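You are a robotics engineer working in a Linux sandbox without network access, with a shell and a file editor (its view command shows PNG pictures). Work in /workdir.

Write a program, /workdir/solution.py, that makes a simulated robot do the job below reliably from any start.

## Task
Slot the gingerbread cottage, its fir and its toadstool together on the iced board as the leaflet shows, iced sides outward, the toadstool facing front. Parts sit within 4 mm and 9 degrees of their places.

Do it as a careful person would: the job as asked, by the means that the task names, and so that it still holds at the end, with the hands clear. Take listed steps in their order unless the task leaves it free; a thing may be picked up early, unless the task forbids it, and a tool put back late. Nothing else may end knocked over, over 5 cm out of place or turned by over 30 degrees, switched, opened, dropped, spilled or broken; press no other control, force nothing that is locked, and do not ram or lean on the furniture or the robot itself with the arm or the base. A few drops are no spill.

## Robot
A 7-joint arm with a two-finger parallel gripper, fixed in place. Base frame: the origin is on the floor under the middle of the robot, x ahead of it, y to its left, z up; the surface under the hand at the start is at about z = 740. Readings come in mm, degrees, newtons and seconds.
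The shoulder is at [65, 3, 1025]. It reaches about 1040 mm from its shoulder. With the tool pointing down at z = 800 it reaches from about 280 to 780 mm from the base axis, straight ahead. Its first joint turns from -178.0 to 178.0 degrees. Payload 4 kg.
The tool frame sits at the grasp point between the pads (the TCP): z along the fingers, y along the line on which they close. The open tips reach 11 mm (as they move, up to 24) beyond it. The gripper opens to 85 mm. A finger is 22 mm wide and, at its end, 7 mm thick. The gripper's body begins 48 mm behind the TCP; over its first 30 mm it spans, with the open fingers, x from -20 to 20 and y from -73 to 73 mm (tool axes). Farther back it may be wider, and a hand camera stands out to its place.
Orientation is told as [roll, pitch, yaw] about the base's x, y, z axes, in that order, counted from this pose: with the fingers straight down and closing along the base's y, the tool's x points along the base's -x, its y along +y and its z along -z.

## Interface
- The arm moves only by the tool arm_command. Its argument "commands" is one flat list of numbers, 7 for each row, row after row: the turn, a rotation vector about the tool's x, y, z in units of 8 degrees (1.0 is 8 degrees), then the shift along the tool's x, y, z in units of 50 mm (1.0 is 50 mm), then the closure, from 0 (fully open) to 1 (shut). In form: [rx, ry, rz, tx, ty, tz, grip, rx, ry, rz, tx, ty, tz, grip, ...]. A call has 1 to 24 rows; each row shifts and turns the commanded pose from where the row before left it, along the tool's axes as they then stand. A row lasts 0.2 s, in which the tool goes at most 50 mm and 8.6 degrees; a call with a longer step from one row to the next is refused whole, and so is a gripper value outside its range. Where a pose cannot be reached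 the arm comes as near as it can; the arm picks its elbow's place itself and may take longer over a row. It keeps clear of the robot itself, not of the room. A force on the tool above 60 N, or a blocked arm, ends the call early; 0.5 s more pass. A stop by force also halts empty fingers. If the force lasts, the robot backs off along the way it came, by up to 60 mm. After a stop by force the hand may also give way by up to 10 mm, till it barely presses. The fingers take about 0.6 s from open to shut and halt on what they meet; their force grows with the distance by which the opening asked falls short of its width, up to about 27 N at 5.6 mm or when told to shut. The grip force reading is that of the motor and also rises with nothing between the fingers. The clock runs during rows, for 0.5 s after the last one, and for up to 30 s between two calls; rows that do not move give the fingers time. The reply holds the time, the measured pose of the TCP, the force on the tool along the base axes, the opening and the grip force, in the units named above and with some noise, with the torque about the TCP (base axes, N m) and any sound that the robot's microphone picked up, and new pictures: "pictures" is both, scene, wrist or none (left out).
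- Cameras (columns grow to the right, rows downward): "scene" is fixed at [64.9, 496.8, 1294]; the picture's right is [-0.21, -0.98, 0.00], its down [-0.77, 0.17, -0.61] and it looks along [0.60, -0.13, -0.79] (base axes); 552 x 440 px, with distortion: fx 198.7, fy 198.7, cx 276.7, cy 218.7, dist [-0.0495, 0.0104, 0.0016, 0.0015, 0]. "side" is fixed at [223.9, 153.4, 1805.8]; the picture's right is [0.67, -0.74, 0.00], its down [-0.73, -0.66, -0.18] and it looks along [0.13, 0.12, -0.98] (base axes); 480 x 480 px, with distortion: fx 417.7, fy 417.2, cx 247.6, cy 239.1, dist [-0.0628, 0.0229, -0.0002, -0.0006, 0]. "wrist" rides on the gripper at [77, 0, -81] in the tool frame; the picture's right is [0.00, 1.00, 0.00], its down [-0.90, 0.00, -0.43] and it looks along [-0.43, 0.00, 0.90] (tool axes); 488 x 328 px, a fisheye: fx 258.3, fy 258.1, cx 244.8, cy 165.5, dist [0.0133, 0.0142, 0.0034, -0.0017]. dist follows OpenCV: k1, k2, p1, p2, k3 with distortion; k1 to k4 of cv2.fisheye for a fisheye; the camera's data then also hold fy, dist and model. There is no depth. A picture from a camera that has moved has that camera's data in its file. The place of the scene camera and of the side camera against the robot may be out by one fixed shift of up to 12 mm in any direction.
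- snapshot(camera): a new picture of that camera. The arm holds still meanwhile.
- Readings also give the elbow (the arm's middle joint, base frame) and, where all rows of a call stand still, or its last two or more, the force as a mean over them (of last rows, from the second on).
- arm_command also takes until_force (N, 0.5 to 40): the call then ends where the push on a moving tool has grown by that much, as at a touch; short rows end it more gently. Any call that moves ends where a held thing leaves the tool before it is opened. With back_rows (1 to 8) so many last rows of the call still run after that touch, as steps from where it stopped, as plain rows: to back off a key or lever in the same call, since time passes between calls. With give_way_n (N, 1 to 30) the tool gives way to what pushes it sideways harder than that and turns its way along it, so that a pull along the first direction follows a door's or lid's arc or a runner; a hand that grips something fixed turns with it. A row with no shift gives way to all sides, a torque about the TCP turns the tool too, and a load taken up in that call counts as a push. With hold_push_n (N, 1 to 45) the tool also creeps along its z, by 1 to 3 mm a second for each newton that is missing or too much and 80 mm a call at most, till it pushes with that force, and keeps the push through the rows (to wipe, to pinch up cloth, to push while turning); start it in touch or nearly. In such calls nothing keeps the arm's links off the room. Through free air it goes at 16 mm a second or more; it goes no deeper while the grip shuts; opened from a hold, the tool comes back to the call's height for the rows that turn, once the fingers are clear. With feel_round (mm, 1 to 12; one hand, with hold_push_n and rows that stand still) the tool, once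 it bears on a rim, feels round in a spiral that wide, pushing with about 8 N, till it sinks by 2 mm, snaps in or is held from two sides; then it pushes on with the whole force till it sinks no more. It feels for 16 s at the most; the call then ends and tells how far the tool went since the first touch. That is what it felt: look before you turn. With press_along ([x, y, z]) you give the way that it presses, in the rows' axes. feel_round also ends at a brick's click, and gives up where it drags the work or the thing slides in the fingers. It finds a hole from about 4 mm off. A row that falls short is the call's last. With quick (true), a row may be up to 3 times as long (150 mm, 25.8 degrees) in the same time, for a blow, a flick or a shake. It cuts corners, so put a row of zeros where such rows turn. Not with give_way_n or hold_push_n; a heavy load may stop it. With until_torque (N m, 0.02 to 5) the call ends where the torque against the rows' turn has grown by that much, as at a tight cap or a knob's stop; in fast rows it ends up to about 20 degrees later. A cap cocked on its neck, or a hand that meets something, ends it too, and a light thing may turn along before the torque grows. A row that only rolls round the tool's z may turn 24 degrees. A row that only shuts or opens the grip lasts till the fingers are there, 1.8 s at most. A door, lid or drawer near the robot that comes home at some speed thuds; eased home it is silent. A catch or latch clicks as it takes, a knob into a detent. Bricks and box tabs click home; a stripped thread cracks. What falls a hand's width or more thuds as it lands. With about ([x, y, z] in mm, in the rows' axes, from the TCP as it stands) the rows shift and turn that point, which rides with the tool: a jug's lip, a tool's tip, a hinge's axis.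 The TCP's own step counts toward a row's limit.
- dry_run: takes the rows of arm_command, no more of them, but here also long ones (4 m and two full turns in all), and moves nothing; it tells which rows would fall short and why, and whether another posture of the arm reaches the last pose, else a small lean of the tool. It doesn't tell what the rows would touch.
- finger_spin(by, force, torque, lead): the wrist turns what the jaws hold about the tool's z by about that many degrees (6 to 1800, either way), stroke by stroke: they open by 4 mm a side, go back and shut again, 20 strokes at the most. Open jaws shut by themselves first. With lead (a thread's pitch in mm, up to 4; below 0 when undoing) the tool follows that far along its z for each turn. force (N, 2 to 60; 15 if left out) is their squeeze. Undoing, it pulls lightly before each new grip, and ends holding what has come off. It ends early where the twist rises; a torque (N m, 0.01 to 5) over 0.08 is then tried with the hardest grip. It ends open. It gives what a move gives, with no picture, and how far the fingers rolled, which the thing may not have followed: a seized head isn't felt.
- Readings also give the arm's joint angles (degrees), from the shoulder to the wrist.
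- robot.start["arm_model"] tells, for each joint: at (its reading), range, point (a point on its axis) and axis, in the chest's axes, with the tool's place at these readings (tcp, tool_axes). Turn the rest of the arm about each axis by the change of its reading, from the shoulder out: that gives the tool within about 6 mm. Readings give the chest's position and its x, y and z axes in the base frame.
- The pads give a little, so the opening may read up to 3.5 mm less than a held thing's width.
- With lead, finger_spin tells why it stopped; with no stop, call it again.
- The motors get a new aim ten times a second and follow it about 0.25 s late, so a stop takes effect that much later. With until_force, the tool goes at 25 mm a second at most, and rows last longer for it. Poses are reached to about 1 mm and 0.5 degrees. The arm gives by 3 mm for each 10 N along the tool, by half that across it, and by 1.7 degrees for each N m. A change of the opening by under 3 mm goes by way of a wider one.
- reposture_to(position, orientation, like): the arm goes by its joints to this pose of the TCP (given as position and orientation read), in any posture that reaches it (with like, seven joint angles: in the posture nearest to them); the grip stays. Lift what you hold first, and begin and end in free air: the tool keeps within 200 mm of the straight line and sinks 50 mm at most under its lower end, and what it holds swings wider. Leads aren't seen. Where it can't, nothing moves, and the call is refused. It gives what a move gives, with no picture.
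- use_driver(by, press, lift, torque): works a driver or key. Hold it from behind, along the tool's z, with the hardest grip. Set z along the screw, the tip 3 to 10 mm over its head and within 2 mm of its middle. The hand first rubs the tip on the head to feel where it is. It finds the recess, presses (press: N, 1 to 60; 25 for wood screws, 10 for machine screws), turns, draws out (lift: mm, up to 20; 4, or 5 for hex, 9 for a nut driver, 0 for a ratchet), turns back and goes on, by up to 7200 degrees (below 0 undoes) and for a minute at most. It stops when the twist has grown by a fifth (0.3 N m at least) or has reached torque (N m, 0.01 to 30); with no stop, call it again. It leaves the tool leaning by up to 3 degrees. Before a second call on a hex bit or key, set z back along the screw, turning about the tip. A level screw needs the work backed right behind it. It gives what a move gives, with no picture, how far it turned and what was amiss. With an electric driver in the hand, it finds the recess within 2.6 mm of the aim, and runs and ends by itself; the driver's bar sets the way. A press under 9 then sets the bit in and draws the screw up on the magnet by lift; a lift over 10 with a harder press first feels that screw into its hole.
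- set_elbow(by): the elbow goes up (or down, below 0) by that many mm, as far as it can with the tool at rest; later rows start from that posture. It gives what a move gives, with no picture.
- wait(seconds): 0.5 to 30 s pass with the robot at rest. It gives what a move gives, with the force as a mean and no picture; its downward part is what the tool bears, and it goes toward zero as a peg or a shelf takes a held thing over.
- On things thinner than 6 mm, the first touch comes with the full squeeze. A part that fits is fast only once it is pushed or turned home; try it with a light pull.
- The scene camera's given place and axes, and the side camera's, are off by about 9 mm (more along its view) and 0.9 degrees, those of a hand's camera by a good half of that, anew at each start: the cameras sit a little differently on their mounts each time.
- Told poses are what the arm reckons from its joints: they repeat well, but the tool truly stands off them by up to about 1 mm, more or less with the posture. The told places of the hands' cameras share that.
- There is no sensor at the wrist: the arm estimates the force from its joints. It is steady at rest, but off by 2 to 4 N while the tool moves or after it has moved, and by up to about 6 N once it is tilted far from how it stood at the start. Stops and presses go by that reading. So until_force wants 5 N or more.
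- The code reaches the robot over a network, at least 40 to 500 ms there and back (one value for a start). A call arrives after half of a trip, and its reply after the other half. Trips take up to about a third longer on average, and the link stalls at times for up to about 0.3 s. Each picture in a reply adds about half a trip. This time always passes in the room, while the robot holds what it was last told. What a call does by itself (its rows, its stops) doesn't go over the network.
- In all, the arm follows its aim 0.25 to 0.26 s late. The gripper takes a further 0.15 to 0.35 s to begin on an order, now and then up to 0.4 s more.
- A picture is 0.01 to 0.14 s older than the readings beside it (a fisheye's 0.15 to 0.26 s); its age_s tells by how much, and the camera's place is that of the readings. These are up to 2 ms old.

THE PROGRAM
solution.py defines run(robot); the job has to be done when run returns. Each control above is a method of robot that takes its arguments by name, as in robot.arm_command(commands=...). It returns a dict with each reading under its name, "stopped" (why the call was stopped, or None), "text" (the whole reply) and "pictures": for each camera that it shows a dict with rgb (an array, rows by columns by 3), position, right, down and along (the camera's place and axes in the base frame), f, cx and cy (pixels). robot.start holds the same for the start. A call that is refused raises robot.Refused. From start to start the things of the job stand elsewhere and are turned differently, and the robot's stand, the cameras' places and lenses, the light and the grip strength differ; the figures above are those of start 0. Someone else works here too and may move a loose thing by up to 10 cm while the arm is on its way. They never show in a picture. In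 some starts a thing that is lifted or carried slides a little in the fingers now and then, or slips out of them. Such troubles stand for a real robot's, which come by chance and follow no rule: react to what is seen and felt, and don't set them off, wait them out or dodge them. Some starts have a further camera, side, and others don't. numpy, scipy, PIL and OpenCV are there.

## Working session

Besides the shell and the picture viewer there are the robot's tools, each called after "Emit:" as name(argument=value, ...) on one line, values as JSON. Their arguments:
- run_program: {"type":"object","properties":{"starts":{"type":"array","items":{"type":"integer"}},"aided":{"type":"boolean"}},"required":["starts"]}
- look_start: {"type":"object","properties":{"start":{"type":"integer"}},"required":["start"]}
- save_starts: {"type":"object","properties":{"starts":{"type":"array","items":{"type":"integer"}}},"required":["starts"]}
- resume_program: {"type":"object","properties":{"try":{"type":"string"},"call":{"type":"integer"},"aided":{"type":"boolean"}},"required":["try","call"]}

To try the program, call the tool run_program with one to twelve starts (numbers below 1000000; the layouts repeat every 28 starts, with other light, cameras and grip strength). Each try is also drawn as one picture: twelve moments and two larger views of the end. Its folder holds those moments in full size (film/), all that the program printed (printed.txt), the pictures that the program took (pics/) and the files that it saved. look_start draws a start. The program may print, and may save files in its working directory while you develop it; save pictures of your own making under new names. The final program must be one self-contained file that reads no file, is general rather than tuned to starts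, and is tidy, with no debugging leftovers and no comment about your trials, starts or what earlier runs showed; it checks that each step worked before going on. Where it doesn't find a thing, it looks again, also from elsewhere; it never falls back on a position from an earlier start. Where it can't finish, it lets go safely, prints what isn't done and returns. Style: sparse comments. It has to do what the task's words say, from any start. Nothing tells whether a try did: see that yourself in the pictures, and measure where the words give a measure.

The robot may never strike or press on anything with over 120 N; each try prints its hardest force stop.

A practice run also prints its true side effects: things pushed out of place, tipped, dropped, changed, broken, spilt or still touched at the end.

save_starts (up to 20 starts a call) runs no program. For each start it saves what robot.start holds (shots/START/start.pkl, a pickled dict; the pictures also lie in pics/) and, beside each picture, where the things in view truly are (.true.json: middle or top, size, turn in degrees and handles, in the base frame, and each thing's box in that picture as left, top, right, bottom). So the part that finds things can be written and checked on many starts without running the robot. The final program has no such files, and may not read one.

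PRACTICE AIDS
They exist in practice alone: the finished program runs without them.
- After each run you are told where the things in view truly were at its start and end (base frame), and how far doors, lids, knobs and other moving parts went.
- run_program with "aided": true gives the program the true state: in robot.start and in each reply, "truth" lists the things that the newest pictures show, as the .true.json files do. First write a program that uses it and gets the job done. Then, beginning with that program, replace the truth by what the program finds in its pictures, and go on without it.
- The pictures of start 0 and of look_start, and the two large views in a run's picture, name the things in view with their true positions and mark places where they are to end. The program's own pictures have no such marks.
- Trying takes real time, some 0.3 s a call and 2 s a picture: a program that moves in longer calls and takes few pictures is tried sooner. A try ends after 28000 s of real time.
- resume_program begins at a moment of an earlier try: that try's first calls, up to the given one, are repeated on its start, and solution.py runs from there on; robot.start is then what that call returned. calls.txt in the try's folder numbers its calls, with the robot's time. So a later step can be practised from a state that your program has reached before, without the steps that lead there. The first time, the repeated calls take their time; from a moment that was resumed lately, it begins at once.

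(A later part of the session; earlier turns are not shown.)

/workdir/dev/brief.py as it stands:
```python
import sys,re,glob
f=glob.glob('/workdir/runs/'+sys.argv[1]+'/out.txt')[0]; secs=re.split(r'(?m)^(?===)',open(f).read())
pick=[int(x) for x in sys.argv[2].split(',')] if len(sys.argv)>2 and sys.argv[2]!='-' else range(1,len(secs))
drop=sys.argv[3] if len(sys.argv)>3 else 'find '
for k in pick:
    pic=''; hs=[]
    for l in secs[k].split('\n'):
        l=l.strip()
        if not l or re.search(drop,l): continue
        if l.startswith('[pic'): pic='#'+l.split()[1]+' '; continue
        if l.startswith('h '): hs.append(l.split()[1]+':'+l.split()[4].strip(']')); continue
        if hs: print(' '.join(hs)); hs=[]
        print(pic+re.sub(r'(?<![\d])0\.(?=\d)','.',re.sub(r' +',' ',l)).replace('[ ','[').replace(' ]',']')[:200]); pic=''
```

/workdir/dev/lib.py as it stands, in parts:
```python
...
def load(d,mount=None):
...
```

```bash
cd /workdir && cat src/p5_find.py src/p6_scene.py; cat dev/wrap.py; cat dev/sum.py
```

```text
# ---------------------------------------------------------------- finding by colour

# Logarithms of red over green and of green over blue, counted from the table's.
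TINTS = {"table": (0.0, 0.0), "white": (0.09, -0.08), "floor": (0.21, 0.02), "wood": (0.21, 0.15),
         "baked": (0.42, 0.23), "red": (0.78, -0.02), "green": (-0.12, 0.34)}
WARM = ("wood", "baked", "red", "green")
GROUND = ("table", "white")
CELL = 3.0


def tint(rgb):
    level = np.log(cv2.GaussianBlur(rgb.astype(np.float32), (0, 0), 0.8) + 4)
    return level[..., :2] - level[..., 1:]


def table_tint(views):
    tints = np.vstack([tint(view.rgb)[view.clear > 0][::7] for view in views])
    green = tints[:, 1] - tints[:, 0]
    mode = np.median(tints[green > np.percentile(green, 88)], 0)
    for _ in range(8):
        mode = tints[norm(tints - mode, axis=1) < 0.05].mean(0)
    return mode


def colour_mask(view, colours):
    if view.labels is None:
        view.labels = norm((tint(view.rgb) - view.cast)[:, :, None] - list(TINTS.values()), axis=3).argmin(2)
    return np.isin(list(TINTS), colours).astype(np.float32)[view.labels]


def colour_votes(views, points, colours, others=()):
    """In how many views each point has one of the colours, and in how many it shows."""
    votes, seen = np.zeros((2, *points.shape[:-1]), np.float32)
    for view in views:
        pixels = view.project(points)
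        shown = view.shows(pixels)
        for other in others:
            shown &= ~other.hides(points, view.pose[:3, 3])
        votes += shown * sample(colour_mask(view, colours), pixels)
        seen += shown
    return votes, seen


def grid(span, z, cell=CELL):
    ticks = cell * np.arange(-int(span / cell), int(span / cell) + 1)
    return np.dstack([*np.meshgrid(ticks, ticks), np.full((len(ticks),) * 2, z)])


def section(things, z, inner, outer):
    """The points at this height that lie between two distances from the things."""
    points = grid(260, z, CELL / 2).reshape(-1, 3)
    distance = np.min([thing.distance(points) for thing in things], 0)
    return points[(inner < distance) & (distance < outer)]


def search(views, layers, centre, span, count=6):
    """The level poses round the centre at which layers of points (points, colours, weight) match best."""
    layers = [(points, colours, weight / sum(layer[2] for layer in layers)) for points, colours, weight in layers]
    maps = []
    for points, colours, _ in layers:
        votes, seen = colour_votes(views, grid(span + 140, points[0, 2]) + [*centre[:2], 0], colours)
        maps.append((votes + 0.04) / (seen + 0.1))
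    scores = []
    for yaw in range(0, 360, 5):
        score = 0
        for (points, _, weight), colour_map in zip(layers, maps):
            cells = np.round(apply(frame(yaw=yaw), points)[:, :2] / CELL).astype(int)
            half = abs(cells).max()
            kernel = np.zeros((2 * half + 1,) * 2, np.float32)
            np.add.at(kernel, tuple(cells.T[::-1] + half), weight / len(cells))
            score = score + cv2.filter2D(colour_map, -1, kernel, borderType=cv2.BORDER_CONSTANT)
        scores.append(score)
    places = grid(span + 140, 0)
    best, yaws, found = np.max(scores, 0) * (norm(places, axis=2) < span), 5 * np.argmax(scores, 0), []
    for _ in range(count):
        index = np.unravel_index(best.argmax(), best.shape)
        found.append((best[index], frame(*places[index][:2] + centre[:2], yaw=yaws[index])))
        best[norm(places - places[index], axis=2) < 30] = 0
    return found


def signature(things):
    """The layers of colour by which a thing, with what stands on it, is known from above."""
    shape, z = things[0].shape, things[0].middle[2]
    if shape is LEAFLET:
        return [(section(things, TABLE + 15, -9, 3), "white", 1), (section(things, TABLE + 70, -9, 3), "white", 0.5),
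                (np.array([(x, -12, TABLE) for x in range(-210, 211, 3)]), "table", 1),
                (np.array([(x, y, TABLE + 20) for x in (-222, 222) for y in range(26)]), "table", 1)]
    top = UP * (0.3 if shape is WAFER else 1) * (things[0].points[:, 2].max() - z)
    inside = section(things[:1], z, -99, -1.5) + top
    ring = section(things[:1], z, *((5, 15) if shape is BOARD else (3, 9))) + top
    layers = [(inside, {BOARD: "white", WAFER: "wood"}.get(shape, WARM), 1),
              (ring, "table" if shape is BOARD else GROUND, 1)]
    if shape is ROOF:
        layers.append((grid(4, z + 13, 1).reshape(-1, 3), "red", 0.5))
    if shape is SHORT_RACK:
        layers.append((inside, ("wood", "green"), 0.5))
    if len(things) > 1:
        layers.append((section(things[1:], z + 45, -99, 0), ("baked", "red", "green"), len(things) / 4))
    return [layer for layer in layers if len(layer[0])]


class Stray:
    """Matches a part, lying in any way, to the biscuit colours that the other things do not account for."""

    def __init__(self, shape, views, others):
        self.shape, self.views, self.others, self.maps = shape, views, others, []
        self.random = np.random.default_rng(0)
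        for view in views:
            stray = colour_mask(view, WARM)
            for thing in others:
                if thing.shape is not BOARD:
                    cv2.fillConvexPoly(stray, cv2.convexHull(np.round(view.project(thing.points)).astype(np.int32)), 0)
            self.maps.append(cv2.GaussianBlur((stray - colour_mask(view, GROUND)) * view.clear, (0, 0), 1.2))
        centred = [Thing(shape, frame(*-shape.middle))]
        self.probes = np.vstack([self.random.choice(section(centred, 0, *band), count)
                                 for band, count in (((-99, -1), 20), ((-6, -1), 40), ((3, 8), 60))])

    def merit(self, turns, middles):
        points = self.probes @ turns.as_matrix().swapaxes(-1, -2) + middles[..., None, :]
        values = sum(sample(stray, view.project(points)) for view, stray in zip(self.views, self.maps))
        sunk = np.maximum(TABLE - points[..., :60, 2].min(-1), 0)
        return (values[..., :60].mean(-1) - 0.6 * values[..., 60:].mean(-1)) / (1.6 * len(self.views)) - sunk / 30

    def guesses(self, centre, span, kept=48, brood=16):
        places = np.vstack([grid(span, TABLE + z, 5).reshape(-1, 3) for z in range(4, 125, 8)]) + [*centre[:2], 0]
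        votes = np.mean([sample(stray, view.project(places)) for view, stray in zip(self.views, self.maps)], 0)
        odds = np.exp(8.0 * votes.astype(float))
        middles = self.random.choice(places, 6000, p=odds / odds.sum())
        turns = Rotation.from_euler("xyz", self.random.normal(0, [30, 30, 360], (6000, 3)), degrees=True)
        best = np.argsort(-self.merit(turns, middles))[:kept]
        for jitter in np.geomspace(8, 0.7, 22):
            parents = np.repeat(best, brood)
            steps = self.random.normal(0, jitter, (kept * brood, 6)) * (np.arange(kept * brood) % brood > 0)[:, None]
            middles = middles[parents] + steps[:, :3]
            turns = Rotation.from_rotvec(1.3 * steps[:, 3:], degrees=True) * turns[parents]
            merit = self.merit(turns, middles)
            best = merit.reshape(kept, brood).argmax(1) + brood * np.arange(kept)
        return [from_twist(np.r_[middles[i], turns[i].as_rotvec(degrees=True)]) @ frame(*-self.shape.middle)
                for i in best[np.argsort(-merit[best])[:8]]]

    def locate(self, centre, span, known=()):
        """A list with the best pose round the centre, empty if none is good."""
        best = 0, []
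        for pose in [*known, *self.guesses(centre, span)]:
            part = Thing(self.shape, pose)
            for play in (7, 2):
                spread = [play, play, play, play * (self.shape is not WAFER), play, play]
                match = fit(part, self.views, self.others, spread, frame(*self.shape.middle))
            merit = self.merit(Rotation.from_matrix(part.pose[:3, :3]), part.middle)
            print('   find stray', part.middle, round(angle(part.pose[:3, 2 * (self.shape is not WAFER)], UP)), round(match, 2), round(merit, 2))  # DEV
            if match > 0.55 and match + merit > max(0.85, best[0]):
                best = match + merit, [part.pose]
        return best[1]


# ---------------------------------------------------------------- the scene

SURE = 0.62


@functools.lru_cache
def hand_spheres(opening):
    """Centres in the tool frame and radii of spheres that cover the fingers, the hand and its camera."""
    fingers = np.vstack([np.linspace(block[:, None], block, 7).reshape(-1, 3) for block in finger_blocks(opening)])
    fingers = fingers[np.unique(np.round(fingers / 7), axis=0, return_index=True)[1]]
    fingers = np.vstack([fingers, *finger_blocks(opening)])
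    body = [(82, 0, -92, 33), (50, 0, -120, 33), (55, 25, -160, 22), (55, -25, -160, 22)]
    body += [(0, 0, z, 48) for z in range(-130, -330, -30)]
    spheres = np.vstack([np.c_[fingers, np.zeros(len(fingers))], body])
    return spheres[:, :3], spheres[:, 3]


def level_fit(thing, views, others, shift, turn, lift=0.3, tilt=0.2, search=True):
    """Fits a thing that can shift along the table and turn about the vertical."""
    pivot = inv(thing.pose) @ frame(*thing.pose[:3, 3])
    return fit(thing, views, others, [shift, shift, lift, tilt, tilt, turn], pivot, search)


class Scene:
    """Knows where things are, keeps that up to date by looking, and moves the hand among them."""

    def __init__(self, arm):
        self.arm = arm
        self.mount, self.cast = np.zeros(6), np.zeros(2)
        self.things, self.overview = [], []
        self.board = self.held = self.grip = None

    def on(self, base):
        return [thing for thing in self.things if thing.base is base]

    def clearance(self, tool, opening, things=None):
        """The least gap between the hand, with what it holds, and the things."""
        points, radii = hand_spheres(round(opening))
        if self.held:
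            load = apply(inv(self.grip), self.held.shape.samples[0])
            points, radii = np.vstack([points, load]), np.r_[radii, np.zeros(len(load))]
        points = apply(tool, points)
        gap = min(40, (points[:, 2] - radii).min() - TABLE + 8)
        for thing in self.things if things is None else things:
            near = norm(points - thing.middle, axis=1) - radii < gap + norm(thing.shape.high - thing.shape.middle)
            if near.any() and thing is not self.held:
                margin = 15 if thing.shape is LEAFLET else 0
                gap = min(gap, (thing.distance(points[near]) - radii[near]).min() - margin)
        return gap

    def go(self, goal, tries=3):
        """Takes the lowest way to the goal that keeps clear of everything."""
        arm, goal = self.arm, self.arm.within_reach(goal)
        needed = min(20, *(self.clearance(pose, arm.opening) - 2 for pose in (arm.aim, goal)))
        best = -np.inf, None
        for height in (0, 160, 220, 280, 340, 400):
            route = arm.route(goal, TABLE + height)
            halves = [a @ from_twist(to_twist(inv(a) @ b) / 2) for a, b in zip([arm.aim] + route, route)]
            gap = min(self.clearance(pose, arm.opening) for pose in route + halves)
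            if gap > best[0] + 1:
                best = gap, route
            if gap >= needed:
                break
        if best[0] < needed: print('      tight route', best[0], needed)  # DEV
        if not arm.move(*best[1], goal, goal):
            if tries == 1:
                raise Trouble("the arm does not reach that far")
            self.go(goal, tries - 1)

    def look(self):
        picture = self.arm.robot.snapshot(camera="wrist")["pictures"]["wrist"]
        if self.held:
            self.held.pose = self.arm.pose @ inv(self.grip)
        _dev_look(self)  # DEV
        return View(picture, self.arm.pose, self.arm.width, self.mount, self.cast)

    def look_at(self, target, yaws, elevation, distance):
        """A view of the target, from as near to one of these sides as the arm comfortably gets."""
        options = []
        for yaw, aside, slope, farther in itertools.product(yaws, range(-180, 180, 15), range(45, 100, 8), (0, 40, 90)):
            tool = (frame(*target, yaw=yaw + aside) @ DOWN @ frame(pitch=slope - 90)
                    @ frame(z=-distance - farther) @ inv(CAMERA))
            options.append(((aside / 40) ** 2 + ((slope - elevation) / 15) ** 2 + farther / 40, tool))
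        best = np.inf, None
        for cost, tool in sorted(options, key=lambda option: option[0]):
            if cost < best[0]:
                near = self.arm.within_reach(tool)
                cost += self.arm.strain(near) + (norm(near - tool) / 40) ** 2
                cost += abs(self.arm.polar(near)[3] - self.arm.polar(self.arm.aim)[3]) / 400
            if cost < best[0]:
                cost += 3 * max(0, 30 - self.clearance(near, self.arm.opening))
            if cost < best[0]:
                best = cost, near
        self.go(best[1])
        return self.look()

    def look_round(self, target, distance=330, elevation=72):
        bearing = heading(target - self.arm.shoulder)
        return [self.look_at(target, [bearing + yaw], elevation, distance) for yaw in (80, 180, 280)]

    def sweep(self, shift=0):
        """Views of all of the table that is within reach."""
        arm, views = self.arm, []
        for radius, twist, bearings in ((560, 90, (90, 60, 30, 0, -30)), (380, -90, (-40, -5, 30, 65))):
            for bearing in bearings:
                self.go(arm.from_polar(bearing + shift, radius, TABLE + 350, -twist if shift else twist) @ frame(pitch=12))
                views.append(self.look())
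        return views

    def find(self, views, groups, centre, span, known):
        """The best match in the views for one of the groups of things, which are given round the origin."""
        best = 0, []
        for group in groups:
            shape = group[0].shape
            found = search(views, signature(group), centre, span)
            for (score, place), turn in itertools.product(found, (0, 180) if shape is BOARD or group[1:] else (0,)):
                things = [Thing(t.shape, place @ frame(yaw=turn) @ t.pose) for t in group]
                first, start = things[0], things[0].pose
                core = (first.points + first.middle) / 2
                if score < found[0][0] - 0.15 or any(np.mean(t.distance(core) < 0) > 0.3 for t in known):
                    continue
                near = sorted(views, key=lambda view: -view.shows(view.project(first.points)).mean()
                              / norm(first.middle - view.pose[:3, 3]))[:3]
                others = known + things
                if self.mount.any():
                    match = level_fit(first, near, others, 8, 5, *((7, 8) if shape is WAFER else (1, 0.5)))
                else:
                    match = level_fit(first, near[:1], others, 20, 5, 18, 0.7)
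                print('   find', shape.name, first.middle, round(score, 2), round(match, 2))  # DEV
                if score > 0.5 and (match > 0.45 or shape is LEAFLET) and score + match > best[0]:
                    best = score + match, [first.pose] + [first.pose @ inv(start) @ t.pose for t in things[1:]]
        return best[1]

    def discover(self, *groups):
        """Finds a thing anywhere on the table, if need be in a new sweep."""
        for shift in (0, 15, -15):
            if shift:
                self.overview = self.sweep(shift)
            poses = self.find(self.overview, groups, self.arm.from_polar(30, 380, 0, 0)[:3, 3], 720, self.things)
            if poses:
                self.things.append(Thing(groups[0][0].shape, poses[0]))
                return self.things[-1]
        raise Trouble(f"the {groups[0][0].shape.name} is nowhere to be seen")

    def survey(self):
        self.arm.straighten(TABLE + 350)
        self.overview = self.sweep()
        self.cast[:] = table_tint(self.overview)
        self.board = self.discover([Thing(BOARD, frame(z=TABLE + 16))])
        leaflet = [Thing(LEAFLET, frame(z=TABLE, roll=62))]
        self.things += [Thing(LEAFLET, pose)
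                        for pose in self.find(self.overview, [leaflet], self.board.middle, 400, self.things)]
        self.calibrate()
        racks = []
        for shape, fill in ((SHORT_RACK, ()), (LONG_RACK, RACK_SLOTS)):
            pose = frame(z=TABLE) @ UPRIGHT
            racks.append(self.discover([Thing(shape, pose)] + [Thing(WALL, pose @ slot) for slot in fill]))
        for shape in (ROOF, ROOF):
            self.discover(*lying(shape))
        for rack in racks:
            self.take_stock(rack)
        self.discover(*lying(WAFER))

    def calibrate(self):
        for attempt in range(3):
            middle = self.board.pose[:3, 3]
            bearing = heading(middle - self.arm.shoulder) + 180 + 10 * attempt
            views = [self.look_at(middle + apply(frame(yaw=bearing + yaw), [0, aside, 0]), [bearing + yaw], slope, distance)
                     for yaw, slope, distance, aside in ((-100, 61, 210, 70), (-50, 85, 280, -70), (0, 53, 260, 0),
                                                         (50, 85, 210, 70), (100, 61, 280, -70), (90, 69, 190, 0))]
            if calibrate(self.board, views, self.things, self.mount):
                for view in self.overview:
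                    view.mask_fingers()
                return
            self.mount[:] = 0
            self.find_again(self.board)
        raise Trouble("the pictures of the board do not agree")

    def take_stock(self, rack):
        """Finds which part stands in which slot of a rack, and which way its icing faces."""
        for attempt in range(3):
            along = heading(rack.pose[:3, 0]) + 15 * attempt
            views = [self.look_at(rack.middle + 30 * UP, [along + yaw, along - yaw], slope, 240)
                     for yaw, slope in ((40, 53), (90, 77), (140, 53))]
            trials = {}
            for slot, shape in itertools.product(range(4), set(RACKED[rack.shape]) - {None}):
                part = Thing(shape, rack.pose @ RACK_SLOTS[slot], rack)
                trials[slot, shape] = fit(part, views, [rack], [6, 0.5, 3, 3, 2, 0.3]), part
            order = max(itertools.permutations(RACKED[rack.shape]),
                        key=lambda shapes: sum(trials[key][0] for key in enumerate(shapes) if key[1]))
            parts = [trials[key][1] for key in enumerate(order) if key[1]]
            matches = [fit(part, views, parts + [rack], [3, 0.5, 2, 3, 1, 0.3]) for part in parts]
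            print('stock', {(k[0], k[1].name): round(v[0], 2) for k, v in trials.items()}, np.array(matches))  # DEV
            if min(matches) > SURE:
                self.things += parts
                level_fit(rack, views, parts, 3, 2)
                for part in parts:
                    self.face_icing(part, views)
                return
            self.find_again(rack)
        raise Trouble(f"the parts in the {rack.shape.name} cannot be made out")

    def face_icing(self, part, views):
        """Turns the part's frame so that its z points out of the side that shows icing."""
        face = grid(100, 3.6).reshape(-1, 3)
        face = face[part.shape.flat_distance(face) < -4]
        sides, iced = (part.pose, part.pose @ frame(pitch=180)), []
        for pose in sides:
            facing = [view for view in views if angle(pose[:3, 2], view.pose[:3, 3] - part.middle) < 76]
            plain, seen = colour_votes(facing, apply(pose, face), "baked", self.things)
            iced.append((seen.sum() - plain.sum() + 6) / (seen.sum() + 40))
        print('   icing', part.shape.name, np.array(iced), round(angle(sides[int(np.argmax(iced))][:3, 2], self.arm.shoulder - part.middle)))  # DEV
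        part.pose = sides[int(np.argmax(iced))]

    def find_again(self, thing, likely=()):
        """Looks for a thing that has left its place: near it, and then everywhere."""
        members = [thing] + self.on(thing)
        others = [t for t in self.things if t not in members]
        loose = thing.shape not in (BOARD, *RACKED)
        groups = lying(thing.shape) if loose else [[Thing(t.shape, frame(*-thing.middle[:2]) @ t.pose) for t in members]]
        centre = np.r_[thing.middle[:2], TABLE]
        for span in (160, 720):
            views = self.look_round(centre) if span < 200 else self.sweep()
            if loose and span < 200:
                poses = Stray(thing.shape, views, others).locate(centre, span, likely)
            else:
                poses = self.find(views, groups, centre, span, others)
            if poses:
                for member, pose in zip(members, poses):
                    member.pose = pose
                thing.base = None
                return
        raise Trouble(f"the {thing.shape.name} is nowhere to be seen")

    def free_spots(self, shape):
        """Level poses on the table with the most bare table round the shape."""
        area = section([Thing(shape, frame(z=TABLE))], TABLE, -99, 50)
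        found = search(self.overview, [(area, "table", 1)], self.arm.from_polar(30, 380, 0, 0)[:3, 3], 330, 20)
        print('   spots', [(round(float(s), 2), p[:2, 3].round()) for s, p in found[:6]])  # DEV
        return [spot for score, spot in found if score > found[0][0] - 0.03]

    def refit_base(self, base, views, shift=3.0, turn=1.5):
        """Corrects the pose of a rack or the board, and with it what stands in it. False if it is not there."""
        trial = Thing(base.shape, base.pose)
        match = level_fit(trial, views, [t for t in self.things if t is not base], shift, turn, 0.4, 0.15)
        print('      base', base.shape.name, round(match, 2), to_twist(inv(base.pose) @ trial.pose))  # DEV
        if match > SURE:
            for thing in self.on(base) + [base]:
                thing.pose = trial.pose @ inv(base.pose) @ thing.pose
        return match > SURE

    def refit(self, part, views, play=1.0):
        """Corrects the pose of a part. False if it is not there."""
        spread = {ROOF: [4, 4, 1, 1.5, 1.5, 4], WAFER: [5, 5, 3, 0, 4, 4]}.get(part.shape, [3, 1, 2, 4, 2, 1])
        if part.shape is WAFER and part.base:
            spread = [20, 0.5, 0.5, 0, 0.4, 0.4]
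        trial = Thing(part.shape, part.pose)
        match = fit(trial, views, [t for t in self.things if t is not part], play * np.array(spread))
        print('      refit', part.shape.name, len(views), round(match, 2), to_twist(inv(part.pose) @ trial.pose))  # DEV
        if match > SURE:
            part.pose = trial.pose
        return match > SURE

    def examine(self, part):
        """Measures the pose of a part from two sides, and follows it if it has moved. Returns the views."""
        for attempt in range(4):
            along = heading(part.pose[:3, 0]) + 10 * attempt
            views = [self.look_at(part.middle, [along + yaw, along + yaw + 180], 61, 190) for yaw in (55, -35)]
            if part.base is None:
                others = [thing for thing in self.things if thing is not part]
                for part.pose in Stray(part.shape, views, others).locate(part.middle, 30, [part.pose]):
                    return views
                self.find_again(part)
            elif not self.refit_base(part.base, views) and not self.refit(part, views):
                self.find_again(part.base)
            elif self.refit(part, views) or self.refit(part, views, 4):
                return views
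            else:
                self.find_again(part)
        raise Trouble(f"the {part.shape.name} cannot be made out")


def lying(shape):
    """The ways in which a loose part can lie on the table or on the board."""
    return [[Thing(shape, frame(z=level + shape.high[2]) @ frame(*-shape.middle))] for level in (TABLE, TABLE + 16)]




# ---- development wrapper
import sys as _sys, json as _json, time as _time, traceback as _tb
class _Robot:
    def __init__(s, r):
        s._r = r; s.start = r.start; s.Refused = r.Refused; s.n = 0; s.npic = 0; s.truth = {}; s.pics = []; s.last = r.start
        s.f = open('calls.log', 'w')
    def __getattr__(s, name):
        def call(**kw):
            s.n += 1
            r = getattr(s._r, name)(**kw)
            if 'position' in r: s.last = r
            extra = [l for l in r['text'].split('\n') if l.split(':')[0] not in ('time','position','orientation','ft_force','moment','gripper_width','grip_force','joint angles','elbow','chest position','chest axes','taken','mean force','every row is in reach') and 'joints allow' not in l]
            if extra or r['stopped']: print('   !! call', s.n, name, extra, r['stopped'])
            print(s.n, name, len(kw.get('commands', [])) // 7, *[r.get(k) for k in ('time','position','orientation','ft_force','gripper_width','grip_force','joint angles') if k in r], extra or '', file=s.f, flush=True)
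            if 'wrist' in r.get('pictures', {}):
                s.pics.append(dict(call=s.n, width=s.last['gripper_width'], position=s.last['position'], orientation=s.last['orientation'], truth=r.get('truth')))
            return r
        return call
_LOOKS = []
def _dev_look(scene):
    _LOOKS.append(dict(mount=scene.mount.tolist(), things=[(t.shape.name, t.pose.tolist(), t is scene.held) for t in scene.things]))
    print('      [pic %d call %d]' % (len(_LOOKS) - 1, _R.n))
_run = run
def run(robot):
    global _R
    out = _sys.stdout; _sys.stdout = open('out.txt', 'w', buffering=1)
    np.set_printoptions(suppress=True, precision=2, linewidth=200)
    _R = _Robot(robot); t = _time.process_time()
    try: _run(_R)
    except Exception: print(_tb.format_exc()); print('EXC', file=out)
    print('cpu', round(_time.process_time() - t), 'pics', len(_R.pics))
    _json.dump(_LOOKS, open('looks.json', 'w'))
    _json.dump(_R.pics, open('pics.json', 'w')); _sys.stdout = out
import sys,re,glob
for d in sorted(glob.glob('/workdir/runs/'+sys.argv[1]+'*'),key=lambda d:(d.split('_')[0],int(d.split('start')[-1]))):
    t=open(d+'/out.txt').read(); o=[]; 
    for k,s in enumerate(re.split(r'(?m)^(?===)',t)):
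        name=s.split('call')[0][3:].strip().replace(' panel','').replace(' roll','').replace('pointed fir','pfir').replace('short fir','sfir').replace('toadstool','toad') if k else 'S'
        f=''
        for l in s.split('\n'):
            if 'BLOCKED' in l: f+='B'
            elif 'REGRIP' in l: f+='R'
            elif 'TROUBLE' in l: f+='<'+l.split('TROUBLE')[1].strip()[-45:].replace('; the commanded pose is now the measured one','')+'>' if 'left the' not in l else '<LOST>'
            elif 'heard' in l: f+='('+re.search(r'heard: ([^\']*)',l)[1]+')'
            elif 'tight route' in l: f+='t'
            elif 'Stopped' in l or 'Not in place' in l: f+=' '+l
            elif 'RESULT' in l: f+='='+re.search(r'\[ *([\d.]+)',l)[1][:3]
        o.append(f'{k}{name}{f}')
    print(d.split('/')[-1],*o,'EXC '+t.strip().split('\n')[-2] if 'Traceback' in t else '',t.strip().split('\n')[-1])
```

```bash
cd /workdir && ls runs | tr '\n' ' '; echo; for r in 020 021 022 023 024 025 026; do python dev/sum.py $r; done; grep -h MODE runs/027*/out.txt
```

```text
003_start1 004_start6 005_start6 006_start6 007_start6 008_start6 009_start6 010_start6 011_start29 011_start35 011_start36 011_start40 011_start43 011_start47 011_start49 011_start53 012_start6 013_start0 013_start1 013_start6 013_start8 014_start6 014_start8 015_start1 015_start6 015_start9 016_start0 016_start6 016_start8 016_start9 017_start6 018_start0 018_start6 019_start34 019_start6 020_start1 020_start19 020_start4 020_start8 021_start1 022_start57 022_start59 022_start68 022_start69 022_start74 022_start77 022_start78 022_start79 023_start59 023_start78 024_start77 025_start19 025_start77 026_start59 026_start68 026_start77 026_start78 026_start84 026_start86 026_start87 026_start89 027_start68 027_start77 
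020_start1 0S 1aside 2wall=0.7 3wall=0.4 4gable=0.6 5gable=0.8 6roof=0.6 7roof<the arm was held up on its way> EXC  cpu 38 pics 80
020_start4 0S 1wall=0.8 2wall=0.6 3gable=0.7 4gable=0.5 5roof=0.3 6roof=1.0 7wafer=0.5 8sfir=0.5 9pfir=0.6 10toad=1.3  cpu 42 pics 121
020_start8 0S 1wall=0.3 2wall=0.6 3gable=0.5 4gable=0.6 5roof=0.3 6roof=0.9 7wafer=0.4 8sfir=0.5 9pfir=0.5 10toadBR=1.2  cpu 41 pics 126
020_start19 0S 1wall=0.3 2wallBRBR=1. 3gable=0.2 4gable=0.5 5roof=0.6 6roof=0.1 7wafer=0.3 8sfirBR=0.4 9pfir=0.5 10toad=1.1  cpu 43 pics 137
021_start1 0S  cpu 0 pics 1
022_start57 0S 1aside 2wallBR=0.4 3wall=0.7 4gable=0.6 5gable=0.4 6roof(thud)<LOST> 7roof<the roof panel has moved> 8roof< the row's line, as far along as the tool got> 9roof=0.4 10roof=0.5 11wafer=0.2 12sfir=0.9 13pfir=0.8 14toad=0.9  cpu 46 pics 147
022_start59 0S EXC  cpu 0 pics 0
022_start68 0S 1wall=0.6 2wall=0.2 3gable=0.5 4gable=0.7 5roof=0.5 6roof=0.9 7wafer=1.0 8sfirBRBRBRBRBRBRBRBRB<the short fir does not go into its place> 9sfir=0.4 10pfir=0.6 11toad=0.9  cpu 45 pics 169
022_start69 0S 1wall=0.4 2wall=0.5 3gable=0.6 4gable=0.6 5roof=0.1 6roof=1.0 7wafer<the wafer roll has moved> 8wafer=0.2 9sfir=0.8 10pfir=1.1 11toad=1.2  cpu 44 pics 129
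022_start74 0S 1wall=0.4 2wallBR=0.4 3gable=0.4 4gable=0.6 5roof=0.4 6roof=0.2 7wafer=0.6 8sfir=1.0 9pfir=0.8 10toadRBRBRBRBRBR=0.9  cpu 43 pics 159
022_start77 0S 1aside 2wall=0.6 3wall=0.7 4gable=0.9 5gable=0.8 6roof=1.3 7roof=0.8 8wafer=0.4 9sfir=0.9 10pfir=0.8 11toadBRBRBRBRBRBRBRBRB<the toadstool does not go into its place> 12toadBRBR=1.4  cpu 48 pics 191
022_start78 0S EXC  cpu 0 pics 0
022_start79 0S 1wall=0.7 2wall=1.1 3gable=0.9 4gable=1.1 5roof=1.1 6roof=1. 7wafer<the wafer roll has moved> 8wafer<the fingers got no hold of the wafer roll> 9wafer=0.5 10sfirBR=1.2 11pfir=1.2 12toad=1.3  cpu 43 pics 133
023_start59 0S  cpu 0 pics 0
023_start78 0S  cpu 0 pics 0
024_start77 0S  cpu 0 pics 0
025_start19 0S  cpu 1 pics 0
025_start77 0S  cpu 1 pics 0
026_start59 0S 1aside 2wall=0.2 3wall=0.6 4gable=0.9 5gable=0.8 6roof=1.4 7roof=0.5 8wafer=2.4 9sfirBRBRBRBR=0.8 10pfir=0.2 11toadBRBRBRBRBRRBRB<the toadstool does not go into its place> 12toad=1.2 13inspect=0.6=0.6=0.6=1.0=1.3=0.4=2.4=0.8=0.7=1.1  cpu 51 pics 172
026_start68 0S 1wallBRBRBRBRBRBRB<the wall does not go into its place> 2wallBR=0.1 3wall=0.6 4gable=0.9 5gable=0.3 6roof<LOST> 7roof=1.1 8roof=0.8 9wafer=1.3 10sfirBR=0.6 11pfir=0.5 12toad=0.7 13inspect=0.8=0.7=0.9=0.7=0.9=1.3=0.7=0.6=0.7=0.8  cpu 53 pics 164
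026_start77 0S 1aside 2wall=0.8 3wall=0.8 4gable=0.6 5gable=0.8 6roof=0.6 7roof=0.6 8wafer=0.6 9sfirBRBRBRBRBRBR=1.5 10pfir=0.7 11toadBRBRBRBRBRBRB<the toadstool does not go into its place> 12toadBRBRBRBRBRBRB<the toadstool does not go into its place> 13toad=1.4 14inspect=0.7=0.8=0.9=0.9=1.6=0.6=1.1=0.9=0.5=1.4  cpu 54 pics 212
026_start78 0S 1wall=0.4 2wall=0.8 3gable=0.6 4gable=0.8 5roof=1.5 6roof=0.9 7wafer=0.2 8sfir=0.9 9pfir=0.9 10toad=0.9 11inspect=1.1=1.0=0.8=1.1=1.3=0.8=0.1=1.1=1.2=0.9  cpu 49 pics 118
026_start84 0S 1wall=0.3 2wall=0.4 3gable=0.2 4gable=0.3 5roof<the roof panel has moved> 6roof=0.8 7roof=0.3 8wafer=0.1 9sfirBRBRBRBR=0.5 10pfir=1.0 11toadBRBRBRBR=0.7 12inspect=0.8=0.7=0.2=0.4=1.0=1.3=0.1=0.6=1.3=0.9  cpu 50 pics 159
026_start86 0S 1wall=0.3 2wall=0.1 3gable=0.5 4gable=0.3 5roof=0.7 6roof=0.2 7wafer=0.4 8sfirBRBRBRBR=0.8 9pfir=1. 10toad=1.0 11inspect=0.8=1.1=0.6=0.5=1.0=0.4=0.4=0.7=0.6=1.2  cpu 48 pics 137
026_start87 0S 1aside 2wall=0.1 3wall=0.4 4gable=0.5 5gable=0.8 6roof=0.3 7rooft=1.1 8wafer=0.5 9sfirBRBR=0.8 10pfir=0.3 11toadBR=0.8 12inspect=1.0=0.7=0.4=0.9=0.7=0.7=0.7=0.6=0.6=0.9  cpu 50 pics 138
026_start89 0S 1wallBRBRBR=0.1 2wall=0.3 3gable=0.8 4gable=0.8 5roof=1.1 6roof=0.6 7wafer=1.3 8sfir=0.3 9pfir=0.4 10toad=1.3 11inspect=0.7=0.4=0.9=0.7=1.1=1.3=1.8=0.8=0.7=1.0  cpu 46 pics 130
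MODE wall slow -1.2:*2.4 -0.9:*3.1 -0.6:*3.5 -0.6:*3.7 -0.3:-0.6 -0.3:*3.0 0.0:-0.5 0.0:0.1 0.3:-0.3 0.3:-0.2 0.6:-0.4 0.6:-0.3 0.9:0.3 1.2:-0.4 grip 5.0
MODE wall two -1.2:*2.1 -0.9:*2.3 -0.6:*2.4 -0.6:*3.1 -0.3:0.1 -0.3:*2.8 0.0:-0.2 0.0:0.1 0.3:0.2 0.3:0.8 0.6:0.2 0.6:*2.3 0.9:0.8 1.2:*1.9 grip 3.5
MODE wall zig.7 -1.2:*1.3 -0.9:*2.4 -0.6:*2.7 -0.6:*2.9 -0.3:*1.5 -0.3:*2.0 0.0:*1.5 0.0:*2.3 0.3:*1.3 0.3:*1.7 0.6:0.9 0.6:*2.5 0.9:*2.3 1.2:*2.1 grip 4.8
MODE wall zig1.1 -1.2:*2.0 -0.9:*1.6 -0.6:*1.7 -0.6:*2.5 -0.3:*1.3 -0.3:*1.5 0.0:*2.1 0.0:*2.2 0.3:*1.8 0.3:*2.8 0.6:*1.6 0.6:*1.9 0.9:*1.4 1.2:*2.1 grip 3.6
MODE short fir slow -1.2:*2.2 -0.9:-1.4 -0.6:-1.4 -0.6:-1.2 -0.3:-0.0 -0.3:0.6 0.0:-0.3 0.0:-0.3 0.3:*2.5 0.3:*4.0 0.6:*2.1 0.6:*2.9 0.9:*2.2 1.2:*1.9 grip 4.1
MODE short fir two -1.2:-0.8 -0.9:-0.1 -0.6:-1.1 -0.6:0.3 -0.3:-0.4 -0.3:0.1 0.0:0.0 0.0:0.6 0.3:*2.8 0.3:*2.9 0.6:*2.7 0.6:*3.0 0.9:*2.7 1.2:*3.5 grip 4.6
MODE short fir zig.7 -1.2:*2.4 -0.9:*2.4 -0.6:*1.1 -0.6:*1.2 -0.3:*2.1 -0.3:*2.6 0.0:*2.6 0.0:*3.5 0.3:*1.7 0.3:*2.1 0.6:*1.7 0.6:*2.0 0.9:*1.9 1.2:*2.4 grip 4.5
MODE short fir zig1.1 -1.2:*1.2 -0.9:*1.9 -0.6:*1.4 -0.6:*2.8 -0.3:*2.4 -0.3:*2.6 0.0:*1.4 0.0:*1.6 0.3:*2.3 0.3:*2.4 0.6:*2.2 0.6:*2.9 0.9:*1.5 1.2:*1.8 grip 4.9
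MODE wall slow -1.2:0.5 -0.9:0.4 -0.6:-0.4 -0.6:0.4 -0.3:-0.2 -0.3:-0.1 0.0:-0.1 0.0:0.9 0.3:0.0 0.3:0.9 0.6:0.5 0.6:*1.9 0.9:0.4 1.2:0.4 grip 2.1
MODE wall two -1.2:*2.0 -0.9:*2.2 -0.6:0.2 -0.6:*2.5 -0.3:0.3 -0.3:0.3 0.0:-0.2 0.0:-0.1 0.3:-0.3 0.3:0.1 0.6:*2.5 0.6:*2.5 0.9:*2.2 1.2:*2.2 grip 3.8
MODE wall zig.7 -1.2:*2.2 -0.9:*2.5 -0.6:*1.8 -0.6:*3.0 -0.3:*1.5 -0.3:*2.3 0.0:0.4 0.0:*2.4 0.3:*1.5 0.3:*1.6 0.6:*2.2 0.6:*2.2 0.9:*1.1 1.2:*2.6 grip 3.6
MODE wall zig1.1 -1.2:*2.2 -0.9:*2.2 -0.6:*2.2 -0.6:*2.3 -0.3:*1.7 -0.3:*2.2 0.0:*1.9 0.0:*2.4 0.3:*1.6 0.3:*2.2 0.6:*1.7 0.6:*1.9 0.9:*2.5 1.2:*2.1 grip 4.2
MODE short fir slow -1.2:0.5 -0.9:0.7 -0.6:-0.9 -0.6:0.7 -0.3:-0.1 -0.3:0.8 0.0:0.3 0.0:0.7 0.3:0.7 0.3:*1.6 0.6:0.5 0.6:1.0 0.9:0.6 1.2:0.3 grip 1.9
MODE short fir two -1.2:-0.2 -0.9:0.4 -0.6:-0.2 -0.6:0.0 -0.3:-0.5 -0.3:-0.1 0.0:-0.1 0.0:*2.7 0.3:*2.2 0.3:*2.7 0.6:*1.8 0.6:*2.0 0.9:*1.9 1.2:*1.7 grip 3.4
MODE short fir zig.7 -1.2:*1.4 -0.9:*1.9 -0.6:*1.6 -0.6:*1.8 -0.3:*1.9 -0.3:*1.9 0.0:*1.3 0.0:*2.9 0.3:*2.7 0.3:*3.0 0.6:*1.9 0.6:*2.3 0.9:*2.1 1.2:*1.8 grip 3.5
MODE short fir zig1.1 -1.2:*2.3 -0.9:*1.5 -0.6:*2.3 -0.6:*2.8 -0.3:*2.1 -0.3:*2.3 0.0:*2.2 0.0:*2.6 0.3:*1.6 0.3:*2.3 0.6:*2.0 0.6:*2.1 0.9:*1.8 1.2:*1.8 grip 3.9
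```

```bash
cd /workdir && python - <<'E'
import json,glob
for d in sorted(glob.glob('runs/*')):
    try: p=json.load(open(d+'/pics.json'))
    except Exception as e: continue
    n=sum(1 for x in p if x.get('truth'))
    if n: print(d,n,len(p)); last=p
print(json.dumps([x for x in last if x.get('truth')][-1])[:2500])
E
python dev/brief.py 026_start77 9,11 | head -150
```

```text
runs/011_start29 17 17
runs/011_start35 17 17
runs/011_start36 17 17
runs/011_start40 17 17
runs/011_start43 17 17
runs/011_start47 17 17
runs/011_start49 17 17
runs/011_start53 17 17
{"call": 56, "width": 85.0, "position": [638.2, -300.4, 923.2], "orientation": [-0.1, 5.7, 93.2], "truth": [{"name": "iced cottage board", "centre": [558.0, 122.0, 748.0], "size": [260.0, 170.0, 16.0], "yaw": -143.0, "tilt": 0, "foot_top_z": [740.0, 756.0]}, {"name": "gingerbread wall", "centre": [525.0, 404.0, 785.0], "size": [120.0, 7.0, 70.0], "yaw": -94.0, "tilt": 0, "foot_top_z": [750.0, 820.0]}, {"name": "gingerbread gable", "centre": [625.0, 396.0, 799.0], "size": [145.0, 7.0, 99.0], "yaw": -94.0, "tilt": 0, "foot_top_z": [750.0, 849.0]}, {"name": "gingerbread roof panel", "centre": [493.0, -161.0, 751.0], "size": [78.0, 124.0, 23.0], "yaw": -2.0, "tilt": 0, "foot_top_z": [740.0, 763.0]}, {"name": "gingerbread wall", "centre": [575.0, 400.0, 785.0], "size": [120.0, 7.0, 70.0], "yaw": -94.0, "tilt": 0, "foot_top_z": [750.0, 820.0]}, {"name": "gingerbread gable", "centre": [675.0, 392.0, 799.0], "size": [145.0, 7.0, 99.0], "yaw": -94.0, "tilt": 0, "foot_top_z": [750.0, 849.0]}, {"name": "gingerbread roof panel", "centre": [625.0, -107.0, 751.0], "size": [78.0, 124.0, 23.0], "yaw": -112.0, "tilt": 0, "foot_top_z": [740.0, 763.0]}, {"name": "wafer roll", "centre": [505.0, -356.0, 746.0], "size": [120.0, 12.0,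 12.0], "yaw": 141.0, "tilt": 169, "foot_top_z": [739.0, 753.0]}, {"name": "toadstool biscuit", "centre": [615.0, -288.0, 779.0], "size": [52.0, 7.0, 58.0], "yaw": -96.0, "tilt": 0, "foot_top_z": [750.0, 808.0]}, {"name": "short fir biscuit", "centre": [664.0, -293.0, 787.0], "size": [68.0, 7.0, 74.0], "yaw": -96.0, "tilt": 0, "foot_top_z": [750.0, 824.0]}, {"name": "pointed fir biscuit", "centre": [714.0, -297.0, 795.0], "size": [68.0, 7.0, 90.0], "yaw": -96.0, "tilt": 0, "foot_top_z": [750.0, 840.0]}, {"name": "short biscuit rack", "centre": [639.0, -290.0, 750.0], "size": [70.0, 186.0, 20.0], "yaw": -96.0, "tilt": 0, "foot_top_z": [740.0, 760.0]}, {"name": "upper fountain column", "centre": [462.0, -505.0, 779.0], "size": [43.0, 43.0, 79.0], "yaw": -90.0, "tilt": 0, "foot_top_z": [740.0, 819.0]}, {"name": "fountain basin", "centre": [622.0, -615.0, 760.0], "size": [175.0, 175.0, 40.0], "yaw": -90.0, "tilt": 0, "foot_top_z": [740.0, 780.0]}, {"name": "lower fountain column", "centre": [447.0, -590.0, 787.0], "size": [43.0, 43.0, 95.0], "yaw": -90.0, "tilt": 0, "foot_top_z": [740.0, 835.0]}, {"name": "fountain auger", "centre": [457.0, -685.0, 827.0], "size": [23.0, 23.0, 146.0], "yaw": -90.0, "tilt": 0, "foot_top_z": [754.0, 900.0]}]}
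== short fir call 302
#92 base short rack .83 [-.08 .11 -.3 .06 -.07 -.05]
refit short fir 2 .73 [-.02 .21 .82 -.44 -.63 -.4]
plan 2.0 pick [13. 575. 823. -52. -0. -0.] put [72. 496. 819. 60. -0. -0.]
#93 refit short fir 1 .82 [.02 0. -.42 .25 -.52 .01]
refit short fir 3 .72 [-.03 -.05 .46 -.24 .2 -.04]
settle 0 [-.78 -.36 -.3]
squeeze 6.4 6.9 .1 .1
squeeze 6.4 6.9 3.2 2.9
#95 stayed .85
base board .95 [.22 .11 .31 -.02 -.05 .04]
gauge .76 [-.16 0. -.03 -0. -.01 -0.] 6.9 2.7
#96 base board .96 [.08 -.11 .22 -.01 -.05 .01]
settle 3 [.1 .19 -.13]
resistance 2.1 [.31 .75 -1.08]
BLOCKED
#97 base board .96 [.25 -.29 .02 -.02 -0. -.03]
REGRIP
squeeze 6.4 6.9 4.0 3.7
#98 gauge .83 [-.27 0. .01 -0. -0. 0.] 6.9 3.7
#99 stayed .85
base board .94 [-.13 .08 .02 -.01 -0. -.01]
gauge .8 [0. 0. .03 -0. -0. 0.] 6.9 4.1
#100 base board .96 [-.08 .17 .01 0. -.02 -0.]
settle 1 [-.03 .05 -.11]
resistance 2.5 [.71 .82 -.9]
BLOCKED
#101 base board .94 [.29 -.12 .1 -0. -.02 .13]
REGRIP
squeeze 6.4 6.9 3.6 4.1
#102 gauge .81 [-.24 -0. .02 0. -0. 0.] 6.9 4.1
#103 stayed .86
base board .95 [-.07 .1 -.09 -.01 .01 -.1]
gauge .76 [0. -0. .01 0. -0. -0.] 6.9 3.8
#104 base board .96 [-.08 .09 -.1 .01 0. .02]
settle 1 [.23 -.01 .35]
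resistance 3.3 [.54 .95 -1.57]
BLOCKED
#105 base board .96 [.15 -.33 .03 -.02 -.01 .02]
REGRIP
squeeze 6.4 6.9 3.3 3.8
#106 gauge .77 [.02 0. .01 0. -0. 0.] 6.9 3.8
#107 stayed .93
base board .95 [-.13 .01 -.07 -0. .01 .02]
gauge .81 [.01 0. .03 -0. -0. -0.] 6.9 3.9
#108 base board .96 [-.23 .21 .05 0. -.02 .01]
settle 2 [.09 .17 .36]
resistance 2.5 [.58 1.26 -1.36]
BLOCKED
#109 base board .95 [.2 -.06 .03 -.01 -.01 -.03]
REGRIP
squeeze 6.4 6.9 3.4 3.6
#110 gauge .79 [-.32 0. .01 0. -0. -0.] 6.9 3.6
#111 stayed 1.00
base board .96 [-.05 .19 -.04 0. .01 .06]
gauge .78 [-.02 0. .02 0. -0. -0.] 6.9 4.4
#112 base board .96 [.07 -.29 .03 -0. -0. -.06]
settle 7 [-.4 .14 .33]
resistance 3.7 [.05 1.51 -1.99]
BLOCKED
#113 base board .94 [-.04 .42 -.09 0. .01 -.01]
REGRIP
squeeze 6.4 6.9 3.8 3.6
#114 gauge .84 [-.97 0. .01 0. -0. 0.] 6.9 3.6
#115 stayed 1.00
base board .97 [-.17 -.26 .01 -0. -0. .06]
gauge .81 [.01 0. .03 0. -.01 0.] 6.9 3.8
#116 base board .96 [.16 .18 .03 -.01 -.01 -.14]
settle 14 [-.23 .08 -.44]
resistance 3.3 [-.28 .67 -1.92]
BLOCKED
#117 base board .95 [-.19 .01 .08 -.02 -.01 .01]
REGRIP
squeeze 6.4 6.9 3.2 4.6
#118 gauge .83 [1.18 0. .02 0. -0. 0.] 6.9 4.6
#119 stayed 1.00
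base board .97 [.06 .13 -.02 0. .01 .07]
gauge .83 [-.03 -0. .02 -0. -.01 -0.] 6.9 4.1
#120 base board .95 [.1 -.18 -.07 .01 0. -.01]
settle 2 [-.13 .05 -.11]
resistance -.0 [.29 .2 .03]
#121 stayed 1.00
resistance .1 [-.52 -.24 -.17]
#122 stayed 1.00
#124 base board .96 [-.02 .28 -.32 -.04 .02 -.1]
refit short fir 2 .79 [-1.27 -.69 -.25 .29 .33 .21]
RESULT short fir [1.57 .49] [-1.27 -.69 -.25 .29 .33 .21]
== toadstool call 487
#136 base short rack .83 [.04 .18 -.17 .07 .06 .03]
refit toadstool 2 .83 [-.2 .13 .99 -1.1 .14 -.22]
plan .0 pick [9. 537. 805. -49. 0. -0.] put [67. 572. 803. 64. -0. -0.]
#137 refit toadstool 1 .92 [.09 -0. .06 -.16 -.28 -0.]
refit toadstool 3 .83 [-.01 -.02 .11 -.11 -.09 -.02]
settle 0 [.16 .19 -.37]
squeeze 6.4 7.2 .0 .1
squeeze 6.4 6.9 1.9 2.5
#139 stayed .89
base board .9 [-.13 -.02 .17 .01 -.03 -.03]
gauge .54 [-.03 0. -0. 0. -0. -0.] 6.9 2.4
#140 base board .95 [-.23 -.18 -.03 -.01 -.01 .06]
settle 9 [.33 -.14 -.15]
resistance .3 [.51 .51 -.21]
#141 stayed 1.00
resistance -.3 [.14 .18 .19]
#142 stayed .45 SLID
BLOCKED
#143 base board .94 [.47 .17 -.02 -.01 -0. -.14]
REGRIP
squeeze 6.4 6.9 3.2 3.2
#144 gauge .68 [-.23 0. 0. 0. -0. -0.] 6.9 3.2
#145 stayed .91
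base board .92 [-.03 .38 .08 .01 -.02 .07]
gauge .69 [-.03 0. -0. -0. -0. -0.] 6.9 3.5
#146 base board .93 [-.35 -.18 -.08 -.02 -.01 -.04]
settle 2 [-.2 -.04 .06]
resistance -.2 [-.11 .16 .44]
#147 stayed .87
resistance .5 [.12 .51 -.25]
#148 stayed .46 SLID
BLOCKED
#149 base board .9 [.17 -.07 .05 0. -.01 .05]
REGRIP
squeeze 6.4 6.9 4.2 3.8
#150 gauge .71 [.27 -0. .01 -0. -0. -0.] 6.9 3.8
#151 stayed .94
base board .89 [.1 -.1 -.07 0. .02 .08]
gauge .76 [0. 0. .02 -0. -0. 0.] 6.9 3.8
#152 base board .93 [-.43 -0. -0. -.01 -.01 -.12]
settle 3 [-.28 .15 .18]
resistance 3.1 [.44 .91 -1.95]
BLOCKED
#153 base board .86 [.75 .16 -.02 -0. 0. .09]
REGRIP
squeeze 6.4 6.9 3.5 4.1
#154 gauge .76 [-.36 -0. .01 0. -0. 0.] 6.9 4.1
#155 stayed 1.00
base board .95 [-.18 .09 .07 -0. -.01 -.13]
gauge .79 [-.05 0. -.01 0. -0. 0.] 6.9 4.2
#156 base board .94 [-.24 .09 -.04 -.01 -.02 -.05]
settle 8 [-.29 .05 .11]
resistance 3.1 [.27 .62 -2.]
BLOCKED
#157 base board .87 [.02 -.04 .06 .01 -.01 .09]
REGRIP
squeeze 6.4 6.9 4.1 3.6
#158 gauge .67 [-.64 -0. 0. -0. -0. -0.] 6.9 3.6
#159 stayed .82
base board .94 [.09 -.26 .02 0. -0. .02]
gauge .89 [0. 0. .02 -0. -0. -0.] 6.9 4.1
#160 base board .93 [-.23 -.09 -.03 -.01 0. -.02]
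```

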